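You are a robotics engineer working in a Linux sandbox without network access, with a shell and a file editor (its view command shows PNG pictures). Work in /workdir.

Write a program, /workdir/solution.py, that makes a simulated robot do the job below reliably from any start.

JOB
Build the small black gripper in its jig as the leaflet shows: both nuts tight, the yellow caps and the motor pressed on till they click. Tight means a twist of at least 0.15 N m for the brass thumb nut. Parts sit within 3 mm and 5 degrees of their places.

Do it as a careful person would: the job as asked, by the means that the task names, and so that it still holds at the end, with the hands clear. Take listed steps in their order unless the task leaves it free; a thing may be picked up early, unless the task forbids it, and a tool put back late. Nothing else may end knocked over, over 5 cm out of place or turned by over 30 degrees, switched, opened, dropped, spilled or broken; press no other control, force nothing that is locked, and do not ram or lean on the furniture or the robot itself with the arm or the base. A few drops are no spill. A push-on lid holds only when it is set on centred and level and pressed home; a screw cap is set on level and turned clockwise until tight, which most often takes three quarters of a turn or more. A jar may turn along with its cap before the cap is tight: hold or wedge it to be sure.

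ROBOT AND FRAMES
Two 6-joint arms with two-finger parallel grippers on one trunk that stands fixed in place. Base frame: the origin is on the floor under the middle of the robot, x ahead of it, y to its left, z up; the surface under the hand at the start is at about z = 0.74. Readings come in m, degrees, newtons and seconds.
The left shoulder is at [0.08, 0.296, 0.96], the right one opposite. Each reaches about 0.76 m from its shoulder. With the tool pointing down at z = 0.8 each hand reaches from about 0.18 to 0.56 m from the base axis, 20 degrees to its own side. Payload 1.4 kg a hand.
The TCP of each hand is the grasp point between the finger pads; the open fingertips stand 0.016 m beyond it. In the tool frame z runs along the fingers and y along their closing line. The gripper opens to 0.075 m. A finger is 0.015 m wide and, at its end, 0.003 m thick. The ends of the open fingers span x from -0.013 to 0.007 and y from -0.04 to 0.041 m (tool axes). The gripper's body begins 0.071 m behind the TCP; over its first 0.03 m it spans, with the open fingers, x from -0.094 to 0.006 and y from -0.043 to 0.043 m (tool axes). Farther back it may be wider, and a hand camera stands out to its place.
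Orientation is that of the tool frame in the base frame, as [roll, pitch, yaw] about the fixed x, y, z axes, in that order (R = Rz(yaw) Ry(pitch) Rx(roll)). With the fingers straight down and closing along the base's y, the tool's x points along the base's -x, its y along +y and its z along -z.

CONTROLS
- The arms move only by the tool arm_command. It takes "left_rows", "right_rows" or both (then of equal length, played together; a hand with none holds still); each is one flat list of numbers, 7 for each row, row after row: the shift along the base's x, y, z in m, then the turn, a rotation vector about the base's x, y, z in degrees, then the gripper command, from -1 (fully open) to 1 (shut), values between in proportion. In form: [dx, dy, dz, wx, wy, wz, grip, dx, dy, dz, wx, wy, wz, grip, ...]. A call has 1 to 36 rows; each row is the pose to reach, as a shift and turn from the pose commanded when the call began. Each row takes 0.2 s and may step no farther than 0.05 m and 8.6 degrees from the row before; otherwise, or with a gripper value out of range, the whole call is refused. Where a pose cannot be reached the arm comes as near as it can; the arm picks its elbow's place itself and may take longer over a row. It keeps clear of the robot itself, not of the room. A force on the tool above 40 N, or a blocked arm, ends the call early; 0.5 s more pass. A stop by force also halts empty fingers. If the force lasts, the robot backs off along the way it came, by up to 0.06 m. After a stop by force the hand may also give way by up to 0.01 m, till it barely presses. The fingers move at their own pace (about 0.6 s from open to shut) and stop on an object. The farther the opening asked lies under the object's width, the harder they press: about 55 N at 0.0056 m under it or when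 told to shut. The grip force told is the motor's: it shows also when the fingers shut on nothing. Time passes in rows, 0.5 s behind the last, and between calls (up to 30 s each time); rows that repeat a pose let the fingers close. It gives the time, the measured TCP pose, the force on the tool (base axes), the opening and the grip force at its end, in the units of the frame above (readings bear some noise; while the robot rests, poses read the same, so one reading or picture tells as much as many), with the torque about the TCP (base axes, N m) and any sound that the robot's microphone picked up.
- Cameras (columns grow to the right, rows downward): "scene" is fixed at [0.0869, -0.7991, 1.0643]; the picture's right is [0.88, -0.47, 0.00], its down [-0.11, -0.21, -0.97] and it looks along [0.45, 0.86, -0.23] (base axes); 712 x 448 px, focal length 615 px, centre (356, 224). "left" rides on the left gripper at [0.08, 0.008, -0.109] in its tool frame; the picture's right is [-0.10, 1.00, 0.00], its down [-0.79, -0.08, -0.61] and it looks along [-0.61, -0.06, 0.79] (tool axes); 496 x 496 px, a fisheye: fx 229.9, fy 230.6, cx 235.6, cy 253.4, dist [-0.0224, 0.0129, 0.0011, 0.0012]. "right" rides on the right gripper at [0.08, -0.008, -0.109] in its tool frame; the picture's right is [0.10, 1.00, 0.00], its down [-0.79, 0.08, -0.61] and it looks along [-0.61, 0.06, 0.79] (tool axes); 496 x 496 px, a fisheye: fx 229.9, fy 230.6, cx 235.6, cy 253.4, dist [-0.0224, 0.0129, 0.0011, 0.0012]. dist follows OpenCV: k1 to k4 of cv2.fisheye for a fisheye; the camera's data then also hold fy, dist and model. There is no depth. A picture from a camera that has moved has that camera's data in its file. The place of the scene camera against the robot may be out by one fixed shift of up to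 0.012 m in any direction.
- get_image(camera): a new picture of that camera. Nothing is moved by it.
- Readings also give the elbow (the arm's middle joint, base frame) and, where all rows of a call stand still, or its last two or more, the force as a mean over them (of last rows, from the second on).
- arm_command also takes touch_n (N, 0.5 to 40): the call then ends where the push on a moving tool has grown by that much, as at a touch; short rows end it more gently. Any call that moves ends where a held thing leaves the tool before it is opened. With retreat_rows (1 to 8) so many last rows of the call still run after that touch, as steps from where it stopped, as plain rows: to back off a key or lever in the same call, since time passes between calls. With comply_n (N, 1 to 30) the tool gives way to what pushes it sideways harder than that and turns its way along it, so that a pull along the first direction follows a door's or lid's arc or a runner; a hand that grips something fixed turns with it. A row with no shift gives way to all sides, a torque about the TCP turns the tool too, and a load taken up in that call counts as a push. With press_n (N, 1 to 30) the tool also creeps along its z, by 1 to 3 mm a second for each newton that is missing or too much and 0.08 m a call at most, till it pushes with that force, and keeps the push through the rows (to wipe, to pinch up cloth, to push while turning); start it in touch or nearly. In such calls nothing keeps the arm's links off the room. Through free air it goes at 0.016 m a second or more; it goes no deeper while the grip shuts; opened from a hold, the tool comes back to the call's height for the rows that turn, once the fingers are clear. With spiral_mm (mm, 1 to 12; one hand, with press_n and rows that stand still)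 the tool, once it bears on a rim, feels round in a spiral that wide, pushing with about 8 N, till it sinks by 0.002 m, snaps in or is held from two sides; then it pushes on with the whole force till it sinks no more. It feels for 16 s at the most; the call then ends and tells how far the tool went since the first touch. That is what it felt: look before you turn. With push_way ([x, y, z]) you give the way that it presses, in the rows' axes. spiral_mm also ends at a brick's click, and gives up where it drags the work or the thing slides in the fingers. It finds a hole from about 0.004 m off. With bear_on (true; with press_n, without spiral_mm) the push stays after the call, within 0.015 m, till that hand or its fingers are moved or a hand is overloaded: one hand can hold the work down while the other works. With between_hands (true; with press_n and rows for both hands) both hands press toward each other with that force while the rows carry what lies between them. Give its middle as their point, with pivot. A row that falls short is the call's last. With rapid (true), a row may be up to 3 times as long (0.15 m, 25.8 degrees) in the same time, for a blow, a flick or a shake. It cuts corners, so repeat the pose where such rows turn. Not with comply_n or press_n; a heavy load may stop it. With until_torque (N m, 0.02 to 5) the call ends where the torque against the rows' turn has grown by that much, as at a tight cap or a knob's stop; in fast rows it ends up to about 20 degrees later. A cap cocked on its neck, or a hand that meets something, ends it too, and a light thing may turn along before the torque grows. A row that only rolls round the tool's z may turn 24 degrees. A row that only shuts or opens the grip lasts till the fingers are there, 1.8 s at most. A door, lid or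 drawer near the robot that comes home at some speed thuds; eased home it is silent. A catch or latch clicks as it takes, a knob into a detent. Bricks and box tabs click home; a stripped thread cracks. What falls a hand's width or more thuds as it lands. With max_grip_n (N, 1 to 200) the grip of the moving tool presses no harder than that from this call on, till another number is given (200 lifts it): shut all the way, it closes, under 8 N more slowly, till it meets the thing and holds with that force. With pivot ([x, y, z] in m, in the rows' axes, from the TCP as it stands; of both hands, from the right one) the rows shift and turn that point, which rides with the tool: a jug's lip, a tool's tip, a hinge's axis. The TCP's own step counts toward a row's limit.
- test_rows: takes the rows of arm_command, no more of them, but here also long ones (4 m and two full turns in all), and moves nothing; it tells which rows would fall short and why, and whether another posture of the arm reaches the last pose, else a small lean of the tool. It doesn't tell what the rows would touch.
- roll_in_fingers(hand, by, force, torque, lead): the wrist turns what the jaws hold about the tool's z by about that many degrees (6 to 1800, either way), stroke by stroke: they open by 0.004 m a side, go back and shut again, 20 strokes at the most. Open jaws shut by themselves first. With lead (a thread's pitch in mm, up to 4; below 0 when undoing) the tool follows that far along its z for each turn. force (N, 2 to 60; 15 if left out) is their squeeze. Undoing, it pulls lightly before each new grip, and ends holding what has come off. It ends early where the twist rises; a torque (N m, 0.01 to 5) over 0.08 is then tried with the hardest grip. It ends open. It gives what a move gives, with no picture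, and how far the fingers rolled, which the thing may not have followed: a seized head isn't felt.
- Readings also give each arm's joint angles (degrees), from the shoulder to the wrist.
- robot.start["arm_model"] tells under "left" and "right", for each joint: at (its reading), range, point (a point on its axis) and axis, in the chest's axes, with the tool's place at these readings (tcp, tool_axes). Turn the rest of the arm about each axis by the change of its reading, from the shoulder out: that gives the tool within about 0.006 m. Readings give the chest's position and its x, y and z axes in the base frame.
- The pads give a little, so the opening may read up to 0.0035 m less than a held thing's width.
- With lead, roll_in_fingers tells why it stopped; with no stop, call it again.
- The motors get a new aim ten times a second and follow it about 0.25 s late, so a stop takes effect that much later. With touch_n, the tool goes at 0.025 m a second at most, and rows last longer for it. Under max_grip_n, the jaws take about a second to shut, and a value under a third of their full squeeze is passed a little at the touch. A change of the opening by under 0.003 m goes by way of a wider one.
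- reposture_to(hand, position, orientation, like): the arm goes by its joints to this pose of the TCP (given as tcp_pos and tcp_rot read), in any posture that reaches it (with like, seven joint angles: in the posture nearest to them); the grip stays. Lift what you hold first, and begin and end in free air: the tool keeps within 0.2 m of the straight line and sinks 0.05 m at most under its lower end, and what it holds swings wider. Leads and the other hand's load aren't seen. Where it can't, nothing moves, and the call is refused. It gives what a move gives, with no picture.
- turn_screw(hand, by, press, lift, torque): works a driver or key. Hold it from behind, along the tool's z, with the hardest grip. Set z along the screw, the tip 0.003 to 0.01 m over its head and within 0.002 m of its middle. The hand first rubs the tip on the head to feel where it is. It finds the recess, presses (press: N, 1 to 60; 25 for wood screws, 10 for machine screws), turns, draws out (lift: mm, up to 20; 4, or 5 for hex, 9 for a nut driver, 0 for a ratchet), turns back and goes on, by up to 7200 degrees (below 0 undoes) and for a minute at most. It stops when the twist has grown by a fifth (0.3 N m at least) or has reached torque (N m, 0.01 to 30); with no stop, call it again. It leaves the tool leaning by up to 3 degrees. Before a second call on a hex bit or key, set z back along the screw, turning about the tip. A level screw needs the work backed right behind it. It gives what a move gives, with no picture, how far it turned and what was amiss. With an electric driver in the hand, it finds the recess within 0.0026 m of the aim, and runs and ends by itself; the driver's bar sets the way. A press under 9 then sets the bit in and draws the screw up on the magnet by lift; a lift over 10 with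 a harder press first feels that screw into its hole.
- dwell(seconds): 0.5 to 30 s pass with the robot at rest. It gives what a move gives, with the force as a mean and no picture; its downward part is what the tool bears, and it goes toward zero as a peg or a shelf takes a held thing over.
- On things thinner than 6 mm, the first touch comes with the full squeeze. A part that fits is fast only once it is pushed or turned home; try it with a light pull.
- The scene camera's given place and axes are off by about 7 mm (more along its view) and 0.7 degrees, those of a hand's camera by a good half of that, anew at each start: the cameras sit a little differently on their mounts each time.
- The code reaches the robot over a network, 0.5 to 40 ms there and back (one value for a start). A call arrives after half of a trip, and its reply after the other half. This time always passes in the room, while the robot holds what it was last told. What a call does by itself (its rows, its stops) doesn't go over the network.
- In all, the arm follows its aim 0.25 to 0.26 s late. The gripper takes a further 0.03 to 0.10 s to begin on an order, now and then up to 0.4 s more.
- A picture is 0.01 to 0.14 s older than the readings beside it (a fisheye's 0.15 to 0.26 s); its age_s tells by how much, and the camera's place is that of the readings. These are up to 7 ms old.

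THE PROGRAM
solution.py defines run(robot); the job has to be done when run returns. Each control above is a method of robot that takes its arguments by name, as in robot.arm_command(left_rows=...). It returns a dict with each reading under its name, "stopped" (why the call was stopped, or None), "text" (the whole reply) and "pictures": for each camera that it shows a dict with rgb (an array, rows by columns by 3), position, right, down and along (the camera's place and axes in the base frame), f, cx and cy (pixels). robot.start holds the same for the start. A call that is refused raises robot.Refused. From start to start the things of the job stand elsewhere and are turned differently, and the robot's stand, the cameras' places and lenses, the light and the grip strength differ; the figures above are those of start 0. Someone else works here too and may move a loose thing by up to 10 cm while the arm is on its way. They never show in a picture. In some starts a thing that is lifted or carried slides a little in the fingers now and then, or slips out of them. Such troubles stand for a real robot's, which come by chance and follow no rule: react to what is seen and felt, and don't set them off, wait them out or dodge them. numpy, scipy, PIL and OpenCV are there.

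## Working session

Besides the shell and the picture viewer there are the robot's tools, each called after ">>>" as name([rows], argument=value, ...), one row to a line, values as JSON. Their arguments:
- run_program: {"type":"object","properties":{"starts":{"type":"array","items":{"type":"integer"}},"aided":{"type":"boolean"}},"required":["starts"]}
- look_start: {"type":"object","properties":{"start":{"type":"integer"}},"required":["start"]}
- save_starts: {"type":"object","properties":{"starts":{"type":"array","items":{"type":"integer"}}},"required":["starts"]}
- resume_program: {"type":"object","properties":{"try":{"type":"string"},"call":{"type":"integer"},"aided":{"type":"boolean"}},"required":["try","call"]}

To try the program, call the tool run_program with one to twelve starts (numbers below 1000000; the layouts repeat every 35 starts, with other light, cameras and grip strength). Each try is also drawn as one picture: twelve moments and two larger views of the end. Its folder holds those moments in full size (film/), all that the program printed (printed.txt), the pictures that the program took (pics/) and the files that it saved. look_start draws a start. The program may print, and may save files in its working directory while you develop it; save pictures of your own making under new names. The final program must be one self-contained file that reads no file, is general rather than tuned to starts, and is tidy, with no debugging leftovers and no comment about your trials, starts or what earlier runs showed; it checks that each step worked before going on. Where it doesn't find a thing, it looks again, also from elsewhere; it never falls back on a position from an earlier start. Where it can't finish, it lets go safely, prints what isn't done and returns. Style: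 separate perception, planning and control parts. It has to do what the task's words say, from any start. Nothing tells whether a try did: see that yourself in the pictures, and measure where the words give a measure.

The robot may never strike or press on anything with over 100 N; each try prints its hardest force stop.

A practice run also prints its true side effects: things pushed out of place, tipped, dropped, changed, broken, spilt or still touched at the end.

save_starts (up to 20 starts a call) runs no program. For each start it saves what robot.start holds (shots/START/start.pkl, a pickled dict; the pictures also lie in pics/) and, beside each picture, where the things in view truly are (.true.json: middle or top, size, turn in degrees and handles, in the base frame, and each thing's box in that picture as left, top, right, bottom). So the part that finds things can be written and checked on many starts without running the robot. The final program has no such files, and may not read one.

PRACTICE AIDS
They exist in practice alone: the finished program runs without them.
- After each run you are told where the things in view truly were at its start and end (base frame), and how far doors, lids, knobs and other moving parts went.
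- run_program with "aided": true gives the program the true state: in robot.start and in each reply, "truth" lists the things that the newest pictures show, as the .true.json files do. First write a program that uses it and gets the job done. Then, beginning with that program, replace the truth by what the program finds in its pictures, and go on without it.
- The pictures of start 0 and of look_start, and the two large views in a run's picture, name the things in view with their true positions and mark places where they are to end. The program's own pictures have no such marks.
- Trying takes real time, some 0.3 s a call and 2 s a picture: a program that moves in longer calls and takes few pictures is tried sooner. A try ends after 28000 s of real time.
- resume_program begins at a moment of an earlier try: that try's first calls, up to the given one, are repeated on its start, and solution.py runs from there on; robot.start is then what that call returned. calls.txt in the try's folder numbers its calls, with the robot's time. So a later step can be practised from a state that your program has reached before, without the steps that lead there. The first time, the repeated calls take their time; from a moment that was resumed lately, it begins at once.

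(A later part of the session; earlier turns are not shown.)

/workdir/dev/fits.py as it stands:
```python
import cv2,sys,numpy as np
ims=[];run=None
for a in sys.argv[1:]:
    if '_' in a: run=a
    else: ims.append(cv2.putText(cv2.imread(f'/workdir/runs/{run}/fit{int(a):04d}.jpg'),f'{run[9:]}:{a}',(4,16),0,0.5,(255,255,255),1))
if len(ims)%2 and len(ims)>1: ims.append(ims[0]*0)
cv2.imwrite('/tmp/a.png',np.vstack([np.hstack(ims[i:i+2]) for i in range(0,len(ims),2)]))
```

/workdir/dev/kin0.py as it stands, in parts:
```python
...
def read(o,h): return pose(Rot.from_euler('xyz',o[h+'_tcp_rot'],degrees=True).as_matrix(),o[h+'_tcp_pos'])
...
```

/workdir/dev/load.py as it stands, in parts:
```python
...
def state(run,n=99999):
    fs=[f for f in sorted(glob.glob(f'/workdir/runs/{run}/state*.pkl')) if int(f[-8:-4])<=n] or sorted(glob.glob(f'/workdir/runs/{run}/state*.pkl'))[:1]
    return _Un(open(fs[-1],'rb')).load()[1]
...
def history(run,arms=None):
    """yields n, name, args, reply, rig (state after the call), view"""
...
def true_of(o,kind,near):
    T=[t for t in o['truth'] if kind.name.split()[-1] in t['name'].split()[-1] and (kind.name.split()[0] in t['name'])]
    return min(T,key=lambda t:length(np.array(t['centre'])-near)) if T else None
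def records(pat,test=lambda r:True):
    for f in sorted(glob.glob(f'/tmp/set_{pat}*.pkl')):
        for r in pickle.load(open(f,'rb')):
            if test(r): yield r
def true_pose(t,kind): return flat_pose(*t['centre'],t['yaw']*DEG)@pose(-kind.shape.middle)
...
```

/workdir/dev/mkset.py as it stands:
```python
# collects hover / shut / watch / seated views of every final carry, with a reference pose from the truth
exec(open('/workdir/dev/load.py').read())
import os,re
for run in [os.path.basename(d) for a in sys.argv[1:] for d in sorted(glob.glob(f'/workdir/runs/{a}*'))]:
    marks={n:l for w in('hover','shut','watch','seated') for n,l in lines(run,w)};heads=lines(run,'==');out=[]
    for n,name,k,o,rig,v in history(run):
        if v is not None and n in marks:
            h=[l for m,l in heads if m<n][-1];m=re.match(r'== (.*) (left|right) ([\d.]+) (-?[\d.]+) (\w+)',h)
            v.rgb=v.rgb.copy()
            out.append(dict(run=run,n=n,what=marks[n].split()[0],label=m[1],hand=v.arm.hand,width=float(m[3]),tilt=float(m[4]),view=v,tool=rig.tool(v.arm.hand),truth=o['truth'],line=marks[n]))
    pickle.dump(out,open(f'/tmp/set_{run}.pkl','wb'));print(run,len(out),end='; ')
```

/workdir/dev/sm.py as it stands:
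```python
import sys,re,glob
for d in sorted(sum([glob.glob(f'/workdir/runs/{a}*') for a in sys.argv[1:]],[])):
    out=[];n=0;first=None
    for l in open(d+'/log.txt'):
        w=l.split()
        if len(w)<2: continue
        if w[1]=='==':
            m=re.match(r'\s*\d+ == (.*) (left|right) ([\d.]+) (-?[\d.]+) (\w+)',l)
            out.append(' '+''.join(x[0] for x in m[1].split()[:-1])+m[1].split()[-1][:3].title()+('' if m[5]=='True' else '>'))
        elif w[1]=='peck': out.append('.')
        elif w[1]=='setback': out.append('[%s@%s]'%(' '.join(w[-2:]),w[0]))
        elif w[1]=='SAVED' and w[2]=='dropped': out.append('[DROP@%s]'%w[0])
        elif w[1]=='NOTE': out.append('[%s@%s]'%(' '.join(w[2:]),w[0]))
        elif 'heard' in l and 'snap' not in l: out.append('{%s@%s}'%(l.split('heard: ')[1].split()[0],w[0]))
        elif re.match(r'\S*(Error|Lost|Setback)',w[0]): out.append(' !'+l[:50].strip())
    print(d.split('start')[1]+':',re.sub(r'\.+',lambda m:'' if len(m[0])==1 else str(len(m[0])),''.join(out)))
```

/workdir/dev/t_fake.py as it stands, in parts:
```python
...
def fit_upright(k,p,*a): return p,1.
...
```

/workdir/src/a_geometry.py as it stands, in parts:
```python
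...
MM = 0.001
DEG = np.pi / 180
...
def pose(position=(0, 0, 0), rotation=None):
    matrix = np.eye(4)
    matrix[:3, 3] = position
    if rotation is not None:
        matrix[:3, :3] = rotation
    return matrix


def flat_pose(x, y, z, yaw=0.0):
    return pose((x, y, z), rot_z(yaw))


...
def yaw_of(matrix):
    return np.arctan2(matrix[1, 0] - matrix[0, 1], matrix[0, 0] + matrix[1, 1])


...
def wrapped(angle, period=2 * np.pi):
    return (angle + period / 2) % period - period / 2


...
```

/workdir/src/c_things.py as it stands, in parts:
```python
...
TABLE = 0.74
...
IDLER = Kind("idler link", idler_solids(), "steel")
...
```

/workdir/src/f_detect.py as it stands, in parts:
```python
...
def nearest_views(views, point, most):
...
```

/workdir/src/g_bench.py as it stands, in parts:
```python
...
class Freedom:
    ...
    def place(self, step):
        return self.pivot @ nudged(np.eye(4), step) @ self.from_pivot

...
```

>>> run_program(starts=[75,76,79,80,81,83,84,88,73,78,74,85], aided=true)

```text
start 75: the program ran to its end; ended at 1842 s after 1056 calls; force stops 0; side effects: none; picture: runs/026_start75/film.png
truly, at the start (base frame, m): gripper body middle [0.332, 0.081, 0.757], turned 166.0 degrees; brass gear link middle [0.5, 0.453, 0.752], turned -74.0 degrees; idler link middle [0.509, 0.561, 0.752], turned 133.0 degrees; left gripper finger middle [0.634, 0.352, 0.753], turned 82.0 degrees; finger pad middle [0.565, 0.437, 0.748], turned 116.0 degrees; steel gear link middle [0.616, -0.18, 0.752], turned 32.0 degrees; idler link middle [0.366, -0.242, 0.752], turned -92.0 degrees; right gripper finger middle [0.439, -0.12, 0.753], turned -174.0 degrees; finger pad middle [0.664, -0.372, 0.748], turned 60.0 degrees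; drive pinion middle [0.303, 0.194, 0.751], turned -57.0 degrees; gear sensor middle [0.58, 0.297, 0.744], turned 10.0 degrees; gripper cover middle [0.574, -0.077, 0.743], turned -4.0 degrees; pin cap middle [0.364, 0.29, 0.746], turned -6.0 degrees; pin cap middle [0.521, 0.314, 0.746], turned -78.0 degrees; brass thumb nut middle [0.412, -0.031, 0.748], turned -162.0 degrees; pin cap middle [0.453, -0.041, 0.746], turned -23.0 degrees
truly, at the end (base frame, m): gripper body middle [0.517, 0.084, 0.767], turned -90.0 degrees; brass gear link middle [0.54, 0.112, 0.77], turned 50.0 degrees; idler link middle [0.567, 0.06, 0.77], turned -50.0 degrees; left gripper finger middle [0.594, 0.119, 0.779], turned -91.0 degrees; finger pad middle [0.624, 0.105, 0.782], turned 89.0 degrees; steel gear link middle [0.54, 0.056, 0.77], turned -50.0 degrees; idler link middle [0.568, 0.108, 0.77], turned 50.0 degrees; right gripper finger middle [0.594, 0.05, 0.779], turned -90.0 degrees; finger pad middle [0.624, 0.064, 0.782], turned -91.0 degrees; gear sensor middle [0.501, 0.066, 0.762], turned 90.0 degrees; gripper cover middle [0.526, 0.084, 0.77], turned -90.0 degrees; pin cap middle [0.557, 0.036, 0.781], turned -15.0 degrees; pin cap middle [0.581, 0.044, 0.781], turned -127.0 degrees; brass thumb nut middle [0.502, 0.13, 0.781], turned 113.0 degrees; pin cap middle [0.557, 0.133, 0.781], turned -72.0 degrees; pin cap middle [0.581, 0.124, 0.781], turned -77.0 degrees
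real 3941 cpu 39

start 76: the program ran to its end; ended at 1613 s after 942 calls; force stops 0; side effects: none; picture: runs/026_start76/film.png
truly, at the start (base frame, m): gripper body middle [0.642, 0.105, 0.757], turned -91.0 degrees; brass gear link middle [0.683, 0.255, 0.752], turned 63.0 degrees; idler link middle [0.42, 0.173, 0.752], turned 1.0 degrees; left gripper finger middle [0.645, 0.384, 0.753], turned 58.0 degrees; finger pad middle [0.387, 0.281, 0.748], turned 121.0 degrees; steel gear link middle [0.44, -0.239, 0.752], turned 3.0 degrees; idler link middle [0.393, -0.054, 0.752], turned 134.0 degrees; right gripper finger middle [0.325, -0.266, 0.753], turned 86.0 degrees; finger pad middle [0.401, -0.172, 0.748], turned -94.0 degrees; drive pinion middle [0.561, 0.306, 0.751], turned 39.0 degrees; gear sensor middle [0.56, 0.229, 0.744], turned 96.0 degrees; gripper cover middle [0.602, -0.239, 0.743], turned -144.0 degrees; pin cap middle [0.335, 0.33, 0.746], turned 151.0 degrees; pin cap middle [0.635, 0.191, 0.746], turned 45.0 degrees; brass thumb nut middle [0.352, -0.325, 0.748], turned -45.0 degrees; pin cap middle [0.578, -0.396, 0.746], turned 49.0 degrees
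truly, at the end (base frame, m): gripper body middle [0.567, -0.065, 0.767], turned -91.0 degrees; brass gear link middle [0.59, -0.038, 0.77], turned 49.0 degrees; idler link middle [0.618, -0.042, 0.77], turned 50.0 degrees; left gripper finger middle [0.644, -0.031, 0.779], turned -91.0 degrees; finger pad middle [0.674, -0.087, 0.782], turned -89.0 degrees; idler link middle [0.617, -0.09, 0.77], turned -50.0 degrees; right gripper finger middle [0.644, -0.101, 0.779], turned -91.0 degrees; finger pad middle [0.673, -0.046, 0.782], turned -90.0 degrees; gripper cover middle [0.576, -0.065, 0.77], turned -91.0 degrees; pin cap middle [0.631, -0.106, 0.781], turned 160.0 degrees; pin cap middle [0.606, -0.114, 0.781], turned 75.0 degrees; brass thumb nut middle [0.553, -0.019, 0.781], turned -80.0 degrees; pin cap middle [0.607, -0.018, 0.781], turned 61.0 degrees; pin cap middle [0.631, -0.026, 0.781], turned -99.0 degrees; brass thumb nut middle [0.551, -0.111, 0.781], turned -130.0 degrees; gripper motor middle [0.554, -0.049, 0.792], turned -99.0 degrees
real 3563 cpu 37

start 79: the program ran to its end; ended at 1651 s after 934 calls; force stops 0; side effects: none; picture: runs/026_start79/film.png
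truly, at the start (base frame, m): gripper body middle [0.481, 0.32, 0.757], turned 179.0 degrees; brass gear link middle [0.367, 0.104, 0.752], turned -39.0 degrees; idler link middle [0.592, 0.03, 0.752], turned 71.0 degrees; left gripper finger middle [0.614, 0.155, 0.753], turned -178.0 degrees; finger pad middle [0.479, 0.043, 0.748], turned 152.0 degrees; steel gear link middle [0.531, -0.399, 0.752], turned 105.0 degrees; idler link middle [0.564, -0.567, 0.752], turned 7.0 degrees; right gripper finger middle [0.405, -0.291, 0.753], turned 28.0 degrees; finger pad middle [0.473, -0.509, 0.748], turned 23.0 degrees; drive pinion middle [0.34, -0.02, 0.751], turned -23.0 degrees; gear sensor middle [0.434, -0.026, 0.744], turned -151.0 degrees; gripper cover middle [0.608, -0.291, 0.743], turned -21.0 degrees; pin cap middle [0.363, -0.063, 0.746], turned 179.0 degrees; pin cap middle [0.363, 0.184, 0.746], turned -148.0 degrees; brass thumb nut middle [0.391, -0.138, 0.748], turned -131.0 degrees; pin cap middle [0.356, -0.451, 0.746], turned 51.0 degrees
truly, at the end (base frame, m): gripper body middle [0.517, -0.115, 0.767], turned -91.0 degrees; brass gear link middle [0.54, -0.087, 0.77], turned 49.0 degrees; idler link middle [0.568, -0.092, 0.77], turned 49.0 degrees; left gripper finger middle [0.594, -0.081, 0.779], turned -91.0 degrees; finger pad middle [0.624, -0.096, 0.782], turned 90.0 degrees; steel gear link middle [0.539, -0.143, 0.77], turned -51.0 degrees; idler link middle [0.567, -0.14, 0.77], turned -50.0 degrees; right gripper finger middle [0.594, -0.15, 0.779], turned -90.0 degrees; finger pad middle [0.623, -0.137, 0.782], turned 90.0 degrees; gripper cover middle [0.526, -0.115, 0.77], turned -91.0 degrees; pin cap middle [0.581,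 -0.156, 0.781], turned 168.0 degrees; pin cap middle [0.556, -0.164, 0.781], turned 140.0 degrees; brass thumb nut middle [0.503, -0.068, 0.781], turned -170.0 degrees; pin cap middle [0.582, -0.076, 0.781], turned 62.0 degrees; pin cap middle [0.558, -0.067, 0.781], turned 168.0 degrees; brass thumb nut middle [0.501, -0.16, 0.781], turned 123.0 degrees
real 3574 cpu 40

start 80: the program ran to its end; ended at 1653 s after 949 calls; force stops 0; side effects: none; picture: runs/026_start80/film.png
truly, at the start (base frame, m): gripper body middle [0.545, 0.19, 0.758], turned -86.0 degrees; brass gear link middle [0.529, 0.323, 0.752], turned -92.0 degrees; idler link middle [0.512, 0.422, 0.752], turned -31.0 degrees; left gripper finger middle [0.378, 0.258, 0.753], turned -167.0 degrees; finger pad middle [0.441, 0.283, 0.748], turned -35.0 degrees; steel gear link middle [0.483, -0.314, 0.752], turned 45.0 degrees; idler link middle [0.594, -0.25, 0.752], turned 30.0 degrees; right gripper finger middle [0.61, -0.448, 0.753], turned -93.0 degrees; finger pad middle [0.414, -0.113, 0.748], turned -119.0 degrees; drive pinion middle [0.461, 0.13, 0.751], turned -84.0 degrees; gear sensor middle [0.353, 0.077, 0.744], turned 132.0 degrees; gripper cover middle [0.452, -0.203, 0.743], turned -16.0 degrees; pin cap middle [0.391, 0.436, 0.746], turned 127.0 degrees; pin cap middle [0.654, 0.145, 0.746], turned 16.0 degrees; brass thumb nut middle [0.405, 0.018, 0.748], turned -95.0 degrees; pin cap middle [0.279, -0.303, 0.746], turned -178.0 degrees
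truly, at the end (base frame, m): gripper body middle [0.517, -0.015, 0.767], turned -91.0 degrees; brass gear link middle [0.54, 0.013, 0.77], turned 49.0 degrees; idler link middle [0.568, -0.039, 0.77], turned -49.0 degrees; left gripper finger middle [0.595, 0.019, 0.779], turned -90.0 degrees; finger pad middle [0.625, -0.036, 0.782], turned 91.0 degrees; steel gear link middle [0.54, -0.043, 0.77], turned -49.0 degrees; idler link middle [0.568, 0.009, 0.77], turned 50.0 degrees; right gripper finger middle [0.594, -0.05, 0.779], turned -90.0 degrees; finger pad middle [0.624, 0.005, 0.782], turned -89.0 degrees; drive pinion middle [0.504, 0.002, 0.769], turned -128.0 degrees; gripper cover middle [0.526, -0.014, 0.77], turned -91.0 degrees; pin cap middle [0.581, 0.025, 0.781], turned 95.0 degrees; pin cap middle [0.558, 0.033, 0.781], turned -16.0 degrees; brass thumb nut middle [0.503, 0.032, 0.781], turned 176.0 degrees; pin cap middle [0.581, -0.055, 0.781], turned 134.0 degrees; pin cap middle [0.557, -0.063, 0.781], turned -69.0 degrees
y", line 1950, in set_on
    assert cost < np.inf
           ^^^^^^^^^^^^^
AssertionError

real 3617 cpu 38

start 81: the program ran to its end; ended at 1371 s after 796 calls; force stops 0; side effects: none; picture: runs/026_start81/film.png
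truly, at the start (base frame, m): gripper body middle [0.501, 0.137, 0.757], turned 166.0 degrees; brass gear link middle [0.292, 0.234, 0.752], turned 173.0 degrees; idler link middle [0.636, 0.201, 0.752], turned -42.0 degrees; left gripper finger middle [0.54, 0.398, 0.753], turned -65.0 degrees; finger pad middle [0.399, 0.257, 0.748], turned 45.0 degrees; steel gear link middle [0.475, -0.18, 0.752], turned 1.0 degrees; idler link middle [0.522, -0.315, 0.752], turned 105.0 degrees; right gripper finger middle [0.335, -0.377, 0.753], turned -97.0 degrees; finger pad middle [0.483, -0.299, 0.748], turned 177.0 degrees; drive pinion middle [0.265, 0.31, 0.751], turned 46.0 degrees; gear sensor middle [0.313, -0.062, 0.744], turned -78.0 degrees; gripper cover middle [0.367, -0.226, 0.743], turned -103.0 degrees; pin cap middle [0.357, 0.315, 0.746], turned -117.0 degrees; pin cap middle [0.359, -0.081, 0.746], turned 30.0 degrees; brass thumb nut middle [0.625, 0.052, 0.748], turned 173.0 degrees; pin cap middle [0.65, -0.336, 0.746], turned 143.0 degrees
truly, at the end (base frame, m): gripper body middle [0.467, -0.014, 0.767], turned -90.0 degrees; brass gear link middle [0.49, 0.013, 0.77], turned 49.0 degrees; idler link middle [0.517, -0.039, 0.77], turned -51.0 degrees; left gripper finger middle [0.545, 0.019, 0.779], turned -92.0 degrees; finger pad middle [0.574, 0.004, 0.782], turned 90.0 degrees; steel gear link middle [0.49, -0.043, 0.77], turned -50.0 degrees; idler link middle [0.518, 0.009, 0.77], turned 49.0 degrees; right gripper finger middle [0.544, -0.05, 0.779], turned -91.0 degrees; finger pad middle [0.574, -0.037, 0.782], turned 90.0 degrees; gripper cover middle [0.476, -0.014, 0.77], turned -90.0 degrees; pin cap middle [0.508, 0.033,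 0.781], turned -168.0 degrees; pin cap middle [0.532, 0.025, 0.781], turned -42.0 degrees; brass thumb nut middle [0.452, -0.06, 0.781], turned 70.0 degrees; pin cap middle [0.507, -0.063, 0.781], turned 132.0 degrees; pin cap middle [0.53, -0.056, 0.781], turned 105.0 degrees; brass thumb nut middle [0.453, 0.032, 0.781], turned 46.0 degrees
real 3135 cpu 34

start 83: the program ran to its end; ended at 785 s after 481 calls; force stops 0; side effects: none; picture: runs/026_start83/film.png
truly, at the start (base frame, m): gripper body middle [0.645, 0.162, 0.757], turned -72.0 degrees; brass gear link middle [0.509, 0.299, 0.752], turned 71.0 degrees; idler link middle [0.397, 0.444, 0.752], turned -43.0 degrees; left gripper finger middle [0.543, 0.437, 0.753], turned 23.0 degrees; finger pad middle [0.332, 0.364, 0.748], turned 38.0 degrees; steel gear link middle [0.562, -0.3, 0.752], turned 33.0 degrees; idler link middle [0.486, -0.432, 0.752], turned -17.0 degrees; right gripper finger middle [0.67, -0.165, 0.753], turned -11.0 degrees; finger pad middle [0.738, -0.336, 0.748], turned -22.0 degrees; drive pinion middle [0.437, 0.116, 0.751], turned -69.0 degrees; gear sensor middle [0.373, 0.042, 0.744], turned -109.0 degrees; gripper cover middle [0.542, -0.19, 0.743], turned -90.0 degrees; pin cap middle [0.493, 0.129, 0.746], turned 170.0 degrees; pin cap middle [0.462, 0.448, 0.746], turned 47.0 degrees; brass thumb nut middle [0.347, -0.124, 0.748], turned -176.0 degrees; pin cap middle [0.321, -0.273, 0.746], turned -156.0 degrees
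truly, at the end (base frame, m): gripper body middle [0.516, -0.016, 0.767], turned -90.0 degrees; brass gear link middle [0.539, 0.013, 0.77], turned 51.0 degrees; idler link middle [0.567, -0.04, 0.77], turned -50.0 degrees; left gripper finger middle [0.593, 0.019, 0.779], turned -91.0 degrees; finger pad middle [0.623, 0.004, 0.782], turned 89.0 degrees; steel gear link middle [0.539, -0.043, 0.77], turned -50.0 degrees; idler link middle [0.566, 0.008, 0.77], turned 51.0 degrees; right gripper finger middle [0.594, -0.051, 0.779], turned -92.0 degrees; finger pad middle [0.738, -0.336, 0.748], turned -22.0 degrees; drive pinion middle [0.503, 0.001, 0.769], turned -129.0 degrees; gear sensor middle [0.5, -0.033, 0.762], turned -90.0 degrees; gripper cover middle [0.542, -0.19, 0.743], turned -90.0 degrees; pin cap middle [0.556, 0.033, 0.781], turned 140.0 degrees; pin cap middle [0.58, 0.025, 0.781], turned 18.0 degrees; brass thumb nut middle [0.347, -0.124, 0.748], turned -176.0 degrees; pin cap middle [0.58, -0.056, 0.781], turned 175.0 degrees
y", line 1950, in set_on
    assert cost < np.inf
           ^^^^^^^^^^^^^
AssertionError

real 1139 cpu 29

start 84: the program ran to its end; ended at 1513 s after 859 calls; force stops 0; side effects: none; picture: runs/026_start84/film.png
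truly, at the start (base frame, m): gripper body middle [0.491, 0.152, 0.758], turned -98.0 degrees; brass gear link middle [0.35, 0.283, 0.752], turned -57.0 degrees; idler link middle [0.375, 0.179, 0.752], turned -165.0 degrees; left gripper finger middle [0.446, 0.314, 0.753], turned -23.0 degrees; finger pad middle [0.641, 0.284, 0.748], turned 161.0 degrees; steel gear link middle [0.59, -0.397, 0.752], turned 132.0 degrees; idler link middle [0.405, -0.367, 0.752], turned 70.0 degrees; right gripper finger middle [0.278, -0.266, 0.753], turned -8.0 degrees; finger pad middle [0.49, -0.256, 0.748], turned 103.0 degrees; drive pinion middle [0.321, 0.127, 0.751], turned 180.0 degrees; gear sensor middle [0.367, -0.042, 0.744], turned -134.0 degrees; gripper cover middle [0.552, -0.163, 0.743], turned -89.0 degrees; pin cap middle [0.427, 0.428, 0.746], turned 48.0 degrees; pin cap middle [0.583, 0.225, 0.746], turned -33.0 degrees; brass thumb nut middle [0.58, 0.104, 0.748], turned -148.0 degrees; pin cap middle [0.648, -0.337, 0.746], turned -90.0 degrees
truly, at the end (base frame, m): gripper body middle [0.467, -0.016, 0.767], turned -90.0 degrees; brass gear link middle [0.491, 0.012, 0.77], turned 50.0 degrees; idler link middle [0.518, -0.04, 0.77], turned -49.0 degrees; left gripper finger middle [0.544, 0.019, 0.779], turned -91.0 degrees; finger pad middle [0.575, -0.037, 0.782], turned 90.0 degrees; steel gear link middle [0.49, -0.044, 0.77], turned -49.0 degrees; idler link middle [0.518, 0.008, 0.77], turned 50.0 degrees; right gripper finger middle [0.545, -0.051, 0.779], turned -91.0 degrees; finger pad middle [0.574, 0.004, 0.782], turned 90.0 degrees; gripper cover middle [0.476, -0.015, 0.77], turned -90.0 degrees; pin cap middle [0.531, 0.024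, 0.781], turned 19.0 degrees; pin cap middle [0.508, 0.033, 0.781], turned -81.0 degrees; brass thumb nut middle [0.452, -0.062, 0.781], turned 137.0 degrees; pin cap middle [0.508, -0.064, 0.781], turned -117.0 degrees; pin cap middle [0.532, -0.055, 0.781], turned 85.0 degrees; brass thumb nut middle [0.453, 0.03, 0.781], turned -110.0 degrees
real 3560 cpu 35

start 88: the program ran to its end; ended at 2235 s after 1219 calls; force stops 0; side effects: none; picture: runs/026_start88/film.png
truly, at the start (base frame, m): gripper body middle [0.498, 0.214, 0.757], turned 87.0 degrees; brass gear link middle [0.243, 0.461, 0.752], turned 27.0 degrees; idler link middle [0.357, 0.074, 0.752], turned -104.0 degrees; left gripper finger middle [0.593, 0.29, 0.753], turned -177.0 degrees; finger pad middle [0.477, 0.33, 0.748], turned 17.0 degrees; steel gear link middle [0.294, -0.046, 0.752], turned -168.0 degrees; idler link middle [0.471, -0.27, 0.752], turned -163.0 degrees; right gripper finger middle [0.523, -0.377, 0.753], turned -14.0 degrees; finger pad middle [0.637, -0.272, 0.748], turned 109.0 degrees; drive pinion middle [0.317, 0.355, 0.751], turned -23.0 degrees; gear sensor middle [0.371, 0.448, 0.744], turned 78.0 degrees; gripper cover middle [0.472, -0.148, 0.743], turned 32.0 degrees; pin cap middle [0.459, 0.51, 0.746], turned -114.0 degrees; pin cap middle [0.42, 0.213, 0.746], turned -121.0 degrees; brass thumb nut middle [0.271, -0.269, 0.748], turned -154.0 degrees; pin cap middle [0.425, -0.398, 0.746], turned 0.0 degrees
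truly, at the end (base frame, m): gripper body middle [0.466, 0.035, 0.767], turned -90.0 degrees; brass gear link middle [0.49, 0.063, 0.77], turned 50.0 degrees; idler link middle [0.518, 0.059, 0.77], turned 49.0 degrees; left gripper finger middle [0.544, 0.07, 0.779], turned -90.0 degrees; finger pad middle [0.574, 0.056, 0.782], turned 90.0 degrees; steel gear link middle [0.49, 0.007, 0.77], turned -50.0 degrees; idler link middle [0.517, 0.011, 0.77], turned -51.0 degrees; right gripper finger middle [0.544, -0.001, 0.779], turned -91.0 degrees; finger pad middle [0.574, 0.012, 0.782], turned -90.0 degrees; gripper cover middle [0.476, 0.035, 0.77], turned -90.0 degrees; pin cap middle [0.507, 0.083, 0.781], turned -145.0 degrees; pin cap middle [0.532, 0.075, 0.781], turned -173.0 degrees; brass thumb nut middle [0.452, -0.011, 0.781], turned 104.0 degrees; pin cap middle [0.531, -0.006, 0.781], turned 8.0 degrees; pin cap middle [0.507, -0.014, 0.781], turned 30.0 degrees; brass thumb nut middle [0.451, 0.081, 0.781], turned -63.0 degrees
real 4691 cpu 41

start 73: the program ran to its end; ended at 1496 s after 878 calls; force stops 0; side effects: none; picture: runs/026_start73/film.png
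truly, at the start (base frame, m): gripper body middle [0.614, 0.124, 0.757], turned -163.0 degrees; brass gear link middle [0.508, 0.383, 0.752], turned 45.0 degrees; idler link middle [0.594, 0.356, 0.752], turned -50.0 degrees; left gripper finger middle [0.366, 0.259, 0.753], turned 171.0 degrees; finger pad middle [0.349, 0.36, 0.748], turned 33.0 degrees; steel gear link middle [0.477, -0.353, 0.752], turned -150.0 degrees; idler link middle [0.262, -0.323, 0.752], turned -36.0 degrees; right gripper finger middle [0.528, -0.255, 0.753], turned 38.0 degrees; finger pad middle [0.616, -0.182, 0.748], turned 154.0 degrees; drive pinion middle [0.475, 0.134, 0.751], turned -9.0 degrees; gear sensor middle [0.36, -0.062, 0.744], turned -123.0 degrees; gripper cover middle [0.336, -0.164, 0.743], turned 133.0 degrees; pin cap middle [0.222, 0.182, 0.746], turned -176.0 degrees; pin cap middle [0.397, 0.329, 0.746], turned 179.0 degrees; brass thumb nut middle [0.605, -0.37, 0.748], turned 98.0 degrees; pin cap middle [0.368, 0.023, 0.746], turned 5.0 degrees
truly, at the end (base frame, m): gripper body middle [0.467, -0.015, 0.767], turned -91.0 degrees; brass gear link middle [0.49, 0.013, 0.77], turned 49.0 degrees; idler link middle [0.518, 0.009, 0.77], turned 49.0 degrees; left gripper finger middle [0.545, 0.019, 0.779], turned -91.0 degrees; finger pad middle [0.574, 0.005, 0.782], turned 90.0 degrees; steel gear link middle [0.489, -0.043, 0.77], turned -50.0 degrees; idler link middle [0.517, -0.039, 0.77], turned -50.0 degrees; right gripper finger middle [0.544, -0.05, 0.779], turned -91.0 degrees; finger pad middle [0.574, -0.037, 0.782], turned 90.0 degrees; gripper cover middle [0.476, -0.015, 0.77], turned -91.0 degrees; pin cap middle [0.507, -0.063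, 0.781], turned 157.0 degrees; pin cap middle [0.508, 0.033, 0.781], turned 128.0 degrees; brass thumb nut middle [0.451, -0.06, 0.781], turned 33.0 degrees; pin cap middle [0.532, 0.024, 0.781], turned -25.0 degrees; pin cap middle [0.531, -0.055, 0.781], turned -165.0 degrees; brass thumb nut middle [0.453, 0.032, 0.781], turned 145.0 degrees
real 3197 cpu 36

start 78: the program ran to its end; ended at 901 s after 507 calls; force stops 0; side effects: none; picture: runs/026_start78/film.png
truly, at the start (base frame, m): gripper body middle [0.597, 0.274, 0.757], turned -83.0 degrees; brass gear link middle [0.491, 0.351, 0.752], turned -92.0 degrees; idler link middle [0.411, 0.365, 0.752], turned -31.0 degrees; left gripper finger middle [0.671, 0.516, 0.753], turned -108.0 degrees; finger pad middle [0.546, 0.426, 0.748], turned -94.0 degrees; steel gear link middle [0.458, -0.179, 0.752], turned -52.0 degrees; idler link middle [0.556, -0.065, 0.752], turned -130.0 degrees; right gripper finger middle [0.588, -0.297, 0.753], turned 71.0 degrees; finger pad middle [0.385, -0.173, 0.748], turned -150.0 degrees; drive pinion middle [0.431, 0.173, 0.751], turned 44.0 degrees; gear sensor middle [0.46, -0.071, 0.744], turned -129.0 degrees; gripper cover middle [0.601, -0.184, 0.743], turned -1.0 degrees; pin cap middle [0.457, 0.255, 0.746], turned -97.0 degrees; pin cap middle [0.405, 0.469, 0.746], turned 165.0 degrees; brass thumb nut middle [0.361, -0.299, 0.748], turned -100.0 degrees; pin cap middle [0.395, -0.023, 0.746], turned 167.0 degrees
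truly, at the end (base frame, m): gripper body middle [0.516, 0.085, 0.767], turned -90.0 degrees; brass gear link middle [0.54, 0.114, 0.77], turned 50.0 degrees; idler link middle [0.326, 0.003, 0.752], turned -150.0 degrees; left gripper finger middle [0.671, 0.516, 0.753], turned -108.0 degrees; finger pad middle [0.546, 0.426, 0.748], turned -94.0 degrees; steel gear link middle [0.539, 0.057, 0.77], turned -50.0 degrees; idler link middle [0.556, -0.065, 0.752], turned -130.0 degrees; right gripper finger middle [0.588, -0.297, 0.753], turned 71.0 degrees; finger pad middle [0.385, -0.173, 0.748], turned -150.0 degrees; drive pinion middle [0.431, 0.173, 0.751], turned 44.0 degrees; gear sensor middle [0.46, -0.071, 0.744], turned -129.0 degrees; gripper cover middle [0.601, -0.184, 0.743], turned -1.0 degrees; pin cap middle [0.457, 0.255, 0.746], turned -97.0 degrees; pin cap middle [0.405, 0.469, 0.746], turned 165.0 degrees; brass thumb nut middle [0.361, -0.299, 0.748], turned -100.0 degrees; pin cap middle [0.395, -0.023, 0.746], turned 167.0 degrees
olution.py", line 1978, in set_on
    raise RuntimeError("gave up")
RuntimeError: gave up

real 1157 cpu 33

start 74: the program ran to its end; ended at 1702 s after 950 calls; force stops 0; side effects: none; picture: runs/026_start74/film.png
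truly, at the start (base frame, m): gripper body middle [0.433, 0.225, 0.757], turned -151.0 degrees; brass gear link middle [0.622, 0.446, 0.752], turned 180.0 degrees; idler link middle [0.585, 0.355, 0.752], turned -45.0 degrees; left gripper finger middle [0.47, 0.423, 0.753], turned 33.0 degrees; finger pad middle [0.583, 0.284, 0.748], turned -112.0 degrees; steel gear link middle [0.521, -0.234, 0.752], turned 158.0 degrees; idler link middle [0.637, -0.276, 0.752], turned 123.0 degrees; right gripper finger middle [0.313, -0.205, 0.753], turned 160.0 degrees; finger pad middle [0.508, -0.09, 0.748], turned -11.0 degrees; drive pinion middle [0.388, 0.366, 0.751], turned 76.0 degrees; gear sensor middle [0.331, 0.462, 0.744], turned 70.0 degrees; gripper cover middle [0.285, -0.067, 0.743], turned -57.0 degrees; pin cap middle [0.286, 0.28, 0.746], turned 142.0 degrees; pin cap middle [0.566, 0.231, 0.746], turned 105.0 degrees; brass thumb nut middle [0.327, 0.11, 0.748], turned -136.0 degrees; pin cap middle [0.449, -0.054, 0.746], turned -109.0 degrees
truly, at the end (base frame, m): gripper body middle [0.467, 0.085, 0.767], turned -90.0 degrees; brass gear link middle [0.491, 0.113, 0.77], turned 50.0 degrees; idler link middle [0.518, 0.109, 0.77], turned 50.0 degrees; left gripper finger middle [0.545, 0.119, 0.779], turned -91.0 degrees; finger pad middle [0.574, 0.105, 0.782], turned -91.0 degrees; steel gear link middle [0.491, 0.057, 0.77], turned -50.0 degrees; idler link middle [0.518, 0.061, 0.77], turned -51.0 degrees; right gripper finger middle [0.545, 0.05, 0.779], turned -90.0 degrees; finger pad middle [0.574, 0.065, 0.782], turned 90.0 degrees; gripper cover middle [0.477, 0.085, 0.77], turned -90.0 degrees; pin cap middle [0.508, 0.133, 0.781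], turned 133.0 degrees; pin cap middle [0.531, 0.045, 0.781], turned 76.0 degrees; brass thumb nut middle [0.453, 0.131, 0.781], turned -103.0 degrees; pin cap middle [0.532, 0.125, 0.781], turned -178.0 degrees; pin cap middle [0.508, 0.037, 0.781], turned -122.0 degrees; brass thumb nut middle [0.453, 0.039, 0.781], turned 171.0 degrees
real 3792 cpu 36

start 85: the program ran to its end; ended at 1618 s after 916 calls; force stops 0; side effects: none; picture: runs/026_start85/film.png
truly, at the start (base frame, m): gripper body middle [0.612, 0.27, 0.757], turned -103.0 degrees; brass gear link middle [0.728, 0.346, 0.752], turned 137.0 degrees; idler link middle [0.43, 0.196, 0.752], turned -158.0 degrees; left gripper finger middle [0.612, 0.135, 0.753], turned -8.0 degrees; finger pad middle [0.374, 0.039, 0.748], turned 54.0 degrees; steel gear link middle [0.295, -0.285, 0.752], turned -84.0 degrees; idler link middle [0.338, -0.016, 0.752], turned 48.0 degrees; right gripper finger middle [0.41, -0.252, 0.753], turned -162.0 degrees; finger pad middle [0.676, -0.172, 0.748], turned -23.0 degrees; drive pinion middle [0.335, 0.091, 0.751], turned 145.0 degrees; gear sensor middle [0.524, 0.274, 0.744], turned -132.0 degrees; gripper cover middle [0.528, -0.156, 0.743], turned 3.0 degrees; pin cap middle [0.518, 0.456, 0.746], turned -167.0 degrees; pin cap middle [0.408, 0.263, 0.746], turned -86.0 degrees; brass thumb nut middle [0.681, 0.056, 0.748], turned -13.0 degrees; pin cap middle [0.7, -0.419, 0.746], turned 64.0 degrees
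truly, at the end (base frame, m): gripper body middle [0.517, -0.015, 0.767], turned -90.0 degrees; brass gear link middle [0.54, 0.013, 0.77], turned 50.0 degrees; idler link middle [0.568, -0.039, 0.77], turned -50.0 degrees; left gripper finger middle [0.595, 0.02, 0.779], turned -90.0 degrees; finger pad middle [0.624, 0.006, 0.782], turned 89.0 degrees; steel gear link middle [0.54, -0.043, 0.77], turned -50.0 degrees; idler link middle [0.568, 0.009, 0.77], turned 50.0 degrees; right gripper finger middle [0.594, -0.05, 0.779], turned -90.0 degrees; finger pad middle [0.624, -0.036, 0.782], turned -89.0 degrees; gripper cover middle [0.527, -0.015, 0.77], turned -90.0 degrees; pin cap middle [0.557, 0.033, 0.781], turned 165.0 degrees; pin cap middle [0.581, -0.055, 0.781], turned -154.0 degrees; brass thumb nut middle [0.502, -0.061, 0.781], turned -97.0 degrees; pin cap middle [0.557, -0.063, 0.781], turned 75.0 degrees; pin cap middle [0.581, 0.025, 0.781], turned 124.0 degrees; brass thumb nut middle [0.502, 0.031, 0.781], turned 113.0 degrees
real 3549 cpu 36
```

```bash
cd /workdir; python dev/sm.py 026
```

```text
73:  Bod lgLin rgLin liLin> liLin riLin> riLin Sen Pin3[reseat@262] Pin> Pin lFin> lFin rFin> rFin liCap lgCap riCap rgCap lPad rPad Cov lNut[tight 61@706] rNut[tight 56@851] Mot
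74:  Bod lgLin> lgLin rgLin> rgLin liLin2 riLin> riLin2 Sen Pin4 lFin2 rFin liCap lgCap riCap rgCap lPad rPad> rPad2 Cov lNut14[go on@617] lNut2[tight 56@773] rNut[tight 56@920] Mot
75:  Bod lgLin4 rgLin> rgLin liLin2 riLin> riLin Sen Pin8[reseat@294] Pin> Pin6[reseat@358] Pin> Pin2 lFin> lFin rFin liCap lgCap riCap rgCap lPad4 rPad> rPad2 Cov> Cov[the fingers@683][DROP@683] Cov lNut[tight 56@851] rNut4[tight 60@1020] Mot[it was@1024] Mot
76:  Bod lgLin> lgLin rgLin liLin riLin> riLin Sen> Sen Pin4 lFin> lFin rFin>[it was@322] rFin> rFin liCap2 lgCap2 riCap> riCap rgCap> rgCap lPad rPad> rPad Cov lNut[tight 59@756] rNut[tight 60@915] Mot
78:  Bod lgLin rgLin liLin> liLin14[go on@204] liLin14[go on@282] liLin14[go on@363] liLin> liLin> liLin> liLin> liLin> liLin> liLin> liLin> !RuntimeError: gave up
79:  Bod> Bod lgLin[the fingers@99][DROP@99] lgLin2 rgLin liLin> liLin[it was@180] liLin riLin> riLin2 Sen Pin lFin> lFin5 rFin> rFin2 liCap lgCap riCap2 rgCap lPad rPad Cov>[the fingers@564][DROP@564] Cov> Cov lNut[tight 60@760] rNut[tight 61@907] Mot
80:  Bod lgLin> lgLin rgLin> rgLin liLin riLin2 Sen Pin3[reseat@262] Pin> Pin2[reseat@315] Pin> Pin lFin[it was@363] lFin rFin> rFin liCap lgCap riCap rgCap lPad4 rPad> rPad Cov> Cov lNut2[tight 57@800] rNut[tight 56@947] Mot>
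81:  Bod3 lgLin> lgLin[it was@95] lgLin rgLin liLin riLin Sen Pin lFin rFin liCap lgCap riCap rgCap2 lPad rPad Cov lNut[tight 56@619] rNut[tight 56@766] Mot
83:  Bod lgLin rgLin> rgLin liLin riLin Sen Pin3[reseat@245] Pin> Pin lFin rFin> rFin liCap lgCap riCap rgCap2 lPad rPad>
84:  Bod lgLin rgLin liLin riLin> riLin Sen Pin lFin rFin liCap2 lgCap riCap rgCap lPad rPad> rPad Cov lNut[tight 61@627] rNut8[tight 56@798] Mot[go down@824] Mot
85:  Bod lgLin> lgLin rgLin2 liLin riLin> riLin Sen Pin lFin> lFin rFin liCap4 lgCap riCap rgCap5 lPad rPad> rPad Cov> Cov lNut[tight 58@722] rNut> rNut[tight 58@888] Mot
88:  Bod> Bod lgLin> lgLin rgLin liLin2 riLin> riLin Sen Pin3[reseat@279] Pin> Pin4 lFin> lFin rFin> rFin2 liCap lgCap2 riCap rgCap2 lPad rPad14[go on@631] rPad14[go on@713] rPad14[go on@795] rPad> rPad4 Cov> Cov lNut[tight 61@1048] rNut[tight 56@1192] Mot
```

View /workdir/runs/026_start81/film.png

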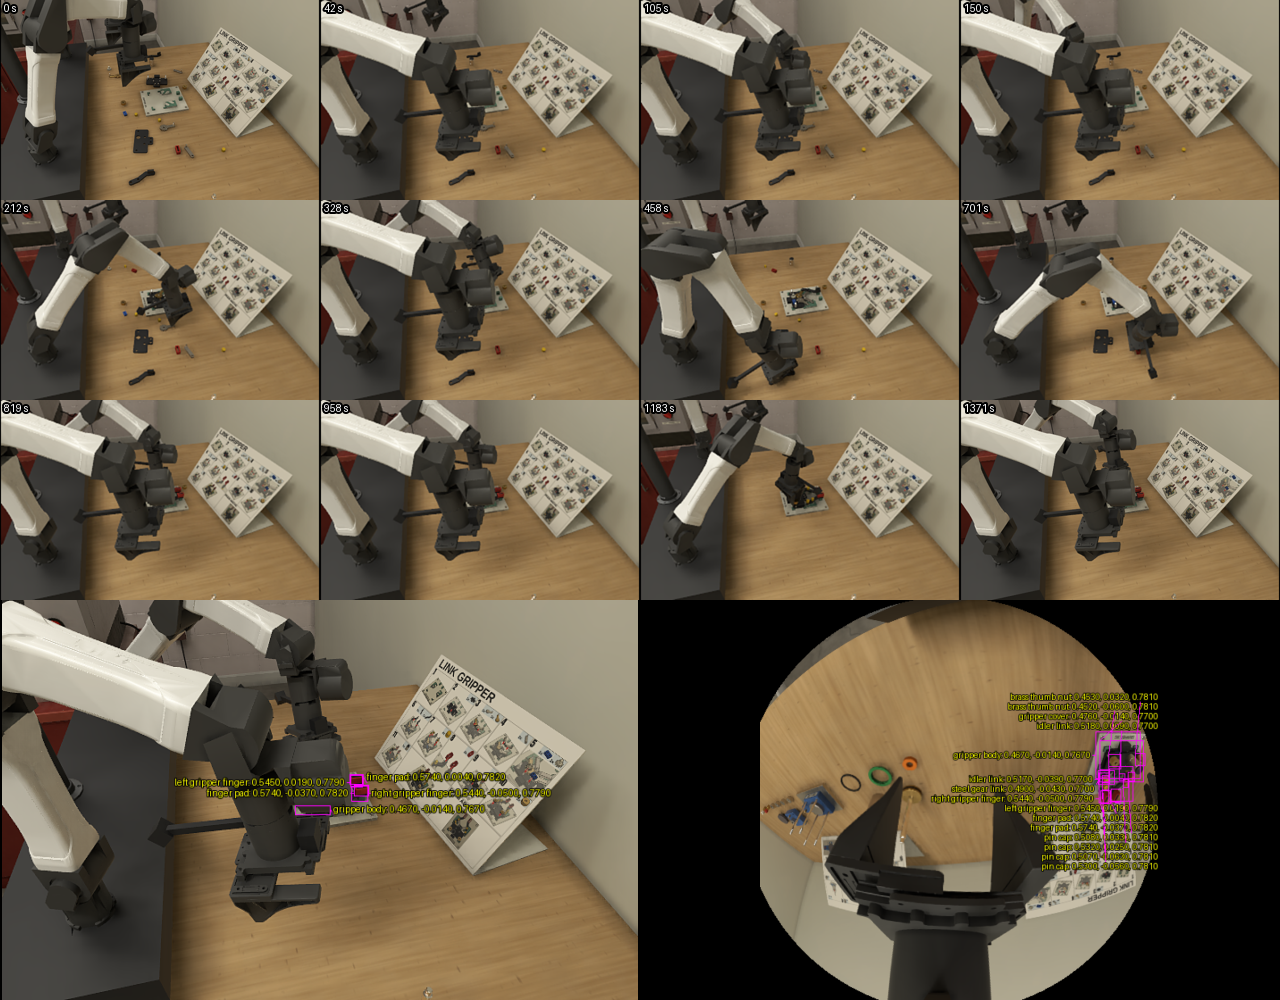

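```bash
cd /workdir; dev/pk 026_start78 "left idler" 15 | cut -c1-420 | head -22;  dev/pk 026_start78 "left gear" 15 | grep seated | head -2; python dev/fits.py 026_start78 $(dev/lg 026_start78 | grep "watch" | awk '{print $1}' | sed -n '8p;10p;12p') $(dev/lg 026_start78 | grep "shut" | awk '{print $1}' | sed -n '5p')
```

```text
120 == left idler link left 13.00 .00 False 3.69
128 shut 12.00 [-.1 0 0 0 -.1 0] [-.5 0 -.3 0 -1.0 0] .56 TRUE [-6.3 -.5 1.4 -179.4 0]
132 set [.2 .5 -3.2 0 0 .1] 12.00
136 == left idler link left 13.00 35.00 True 2.63
144 shut 11.80 [.6 0 0 0 .1 0] [1.5 -.3 .8 .1 -.9 -1.1] .44 TRUE [-4.9 1.9 -.4 -178.4 0]
148 watch [1.7 -.2 1.0 0 -.8 -1.4] .41 TRUE [-6.0 .5 -.7 -178.6 1.0] seat [-.2 -.5 -.7] cam [-.9 .1 .6]
150 watch [1.4 -.4 .8 .1 -.9 -1.8] .47 TRUE [-5.5 1.8 -.1 -177.9 1.0] seat [-.4 -.4 -.8] cam [-.5 .8 .2]
(2.3 -.2 12.3 y-.3) (2.2 -1.2 12.4 y-.4) (1.0 -1.4 12.0 y-.3) (.9 .5 11.7 y-.2) (.6 -.5 12.0 y-.5) (1.2 -.9 12.0 y-.1) (2.2 -.9 12.3 y-.1) (1.5 -.6 12.5 y-.3) (1.9 -.6 12.9 y-.1) (.1 -1.3 11.9 y-.4) (1.6 -.8 12.0 y-.3) (1.5 -.4 12.4 y-.3) (1.0 .6 11.8 y-.2) (1.3 .1 12.5 y-.4) 204 setback the part does not go on
210 set [-.5 0 -5.2 -.1 -.1 -.1] 11.80
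214 == left idler link left 13.00 30.00 True 2.83
222 shut 11.80 [.5 0 0 0 .1 0] [-.2 0 -.1 .1 -.3 -.1] .44 TRUE [-5.1 1.1 .6 -179.1 0]
226 watch [-.4 .1 -.3 0 -.3 -.3] .40 TRUE [-5.4 -.8 .2 -179.7 1.0] seat [.2 -.3 -.1] cam [-.7 -.4 .7]
228 watch [-.3 .1 -.2 0 -.5 0] .42 TRUE [-5.7 -.2 .6 -180.0 1.0] seat [-.2 -.1 -.3] cam [-.7 -.3 .2]
(1.1 -1.4 11.7 y-.2) (1.0 -.7 11.6 y-.4) (2.2 -1.6 11.3 y-.2) (1.6 -.6 12.1 y-.4) (.8 -.7 11.3 y-.3) (1.1 -1.1 12.1 y-.4) (1.7 -.8 11.6 y-.4) (.7 -.2 11.0 y-.4) (1.1 -.2 11.5 y-.3) (1.9 -2.1 11.3 y-.3) (1.3 .3 11.4 y-.2) (1.0 -.4 11.1 y-.2) (2.4 .1 11.1 y-.1) (1.9 -.3 11.5 y-.1) 282 setback the part does not go on
288 set [.4 .2 -4.4 -.2 -.2 -.1] 11.80
292 == left idler link left 13.00 35.00 True 3.62
303 shut 11.80 [.1 0 -1.7 0 0 0] [1.1 -.1 -1.6 0 .6 -.7] .40 TRUE [-5.7 .8 1.4 -179.5 0]
307 watch [1.1 -.1 -1.5 .1 2.9 -.8] .47 TRUE [-5.8 0 .8 -178.6 1.0] seat [.3 -.1 .2] cam [-.5 -.3 1.5]
309 watch [1.3 -.1 -1.1 -.1 -.7 -.3] .44 TRUE [-5.8 -.1 .4 -179.6 2.0] seat [-.1 .1 0] cam [-.7 .5 -.1]
(1.1 -1.7 11.0 y-.3) (.5 -.6 10.9 y0) (2.1 -1.1 11.6 y-.3) (.6 -.1 11.0 y-.3) (1.6 -1.6 11.2 y-.4) (.5 -1.0 10.9 y-.4) (.5 -.2 11.1 y-.1) (1.4 0 10.9 y-.4) (.7 -.4 11.0 y-.2) (1.3 -.5 10.9 y-.2) (1.1 .2 11.0 y-.3) (-.4 -.4 10.3 y-.5) (1.8 .3 11.2 y0) (0 -.2 10.6 y-.2) 363 setback the part does not go on
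369 set [.2 .2 -4.0 -.1 -.1 0] 11.80
373 == left idler link left 13.00 10.00 False 3.64
 93 seated [-.2 -.2 .9 0 -.1 -.8] .65 True TRUE [-4.6 -.2 .5 -.4 0]
```

View /tmp/a.png

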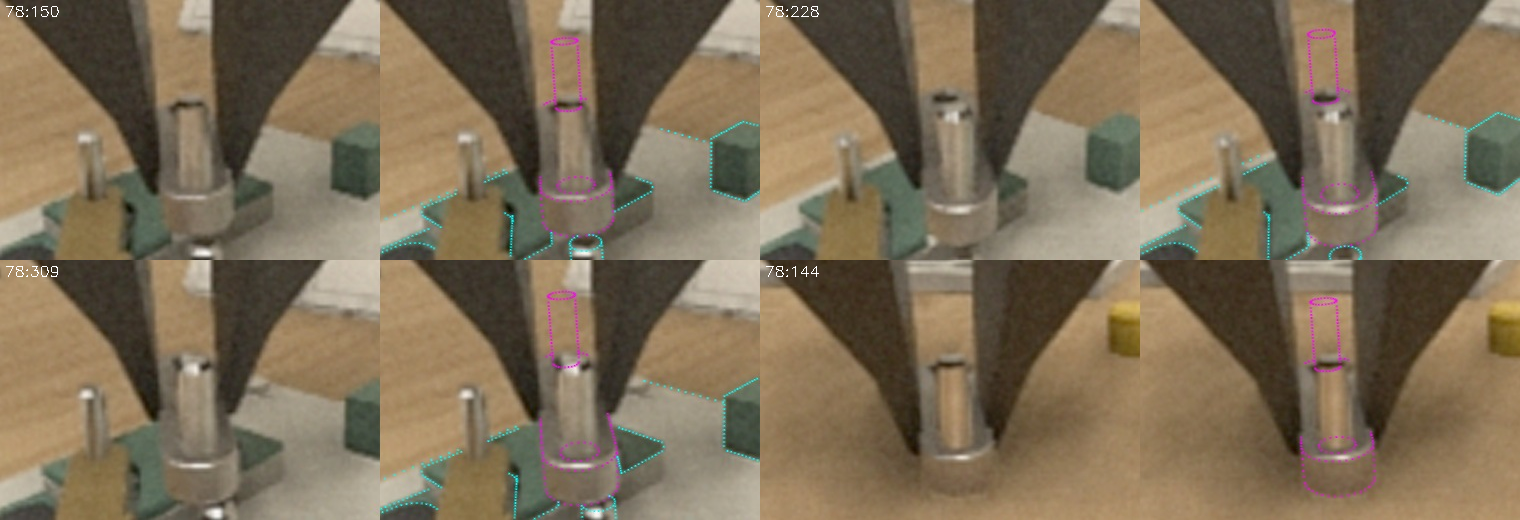

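```bash
cd /workdir; python dev/mkset.py 026; cat > /tmp/p.py <<'E'
exec(open('/workdir/dev/load.py').read())
import os
F=flat_pose(42*MM,0,0,np.pi);out=[]
for r in records('02',lambda r:r['what']=='hover' and 'idler link' in r['label']):
    v=r['view'];t=true_of({'truth':r['truth']},IDLER,r['tool'][:3,3]);p=true_pose(t,IDLER);p[2,3]=TABLE
    p,s=max((fit_upright(IDLER,pose((a,b,0))@p,[v],8*MM,.7*MM) for a in(-.008,.008) for b in(-.008,.008)),key=lambda x:x[1])
    s=fit_upright(IDLER,p,[v],5*MM,.7*MM)[1];f=fit_upright(IDLER,p@F,[v],5*MM,.7*MM)[1];out.append((round(s-f,2),round(s,2)))
print(np.array(sorted(out)[:10]).T,len(out))
for run in [os.path.basename(d) for d in sorted(glob.glob('runs/02[46]*'))]:
    b=state(run,1);V=[];T=[]
    for n,name,k,o,rig,v in history(run,b.arms):
        if v is not None: V.append(v);T+=o['truth']
        if len(V)==12: break
    for p in b.loose:
        t=true_of({'truth':T},p.kind,p.middle)
        if t is None: continue
        e=wrapped(t['yaw']*DEG-yaw_of(p.place),p.kind.period or 1e-6)/DEG
        if p.kind is IDLER:
            c=nearest_views(V,p.middle,3);s,f=(fit_upright(IDLER,q,c,scatter=2.)[1] for q in(p.place,p.place@F))
            if s-f<.06: print(run,'idler %.2f %.2f err %.0f'%(s,f,e))
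        elif abs(e)>6 or p.score<.25: print(run,p.kind.name,'err %.0f score %.2f'%(e,p.score))
E
python /tmp/p.py
```

```text
026_start73 111; 026_start74 109; 026_start75 122; 026_start76 114; 026_start78 45; 026_start79 114; 026_start80 115; 026_start81 100; 026_start83 80; 026_start84 105; 026_start85 109; 026_start88 129; [[0.02 0.03 0.05 0.05 0.06 0.06 0.06 0.06 0.06 0.06]
 [0.67 0.71 0.66 0.68 0.6  0.64 0.67 0.69 0.7  0.71]] 85
024_start0 pinion err -2 score 0.23
024_start36 idler 0.60 0.55 err -0
024_start37 idler 0.69 0.64 err 0
024_start38 idler 0.81 0.78 err -1
024_start42 idler 0.68 0.62 err -2
024_start51 idler 0.77 0.71 err 2
024_start54 pinion err 2 score 0.25
026_start73 idler 0.75 0.71 err -1
026_start78 idler 0.68 0.74 err 180
026_start84 idler 0.73 0.68 err -1
```

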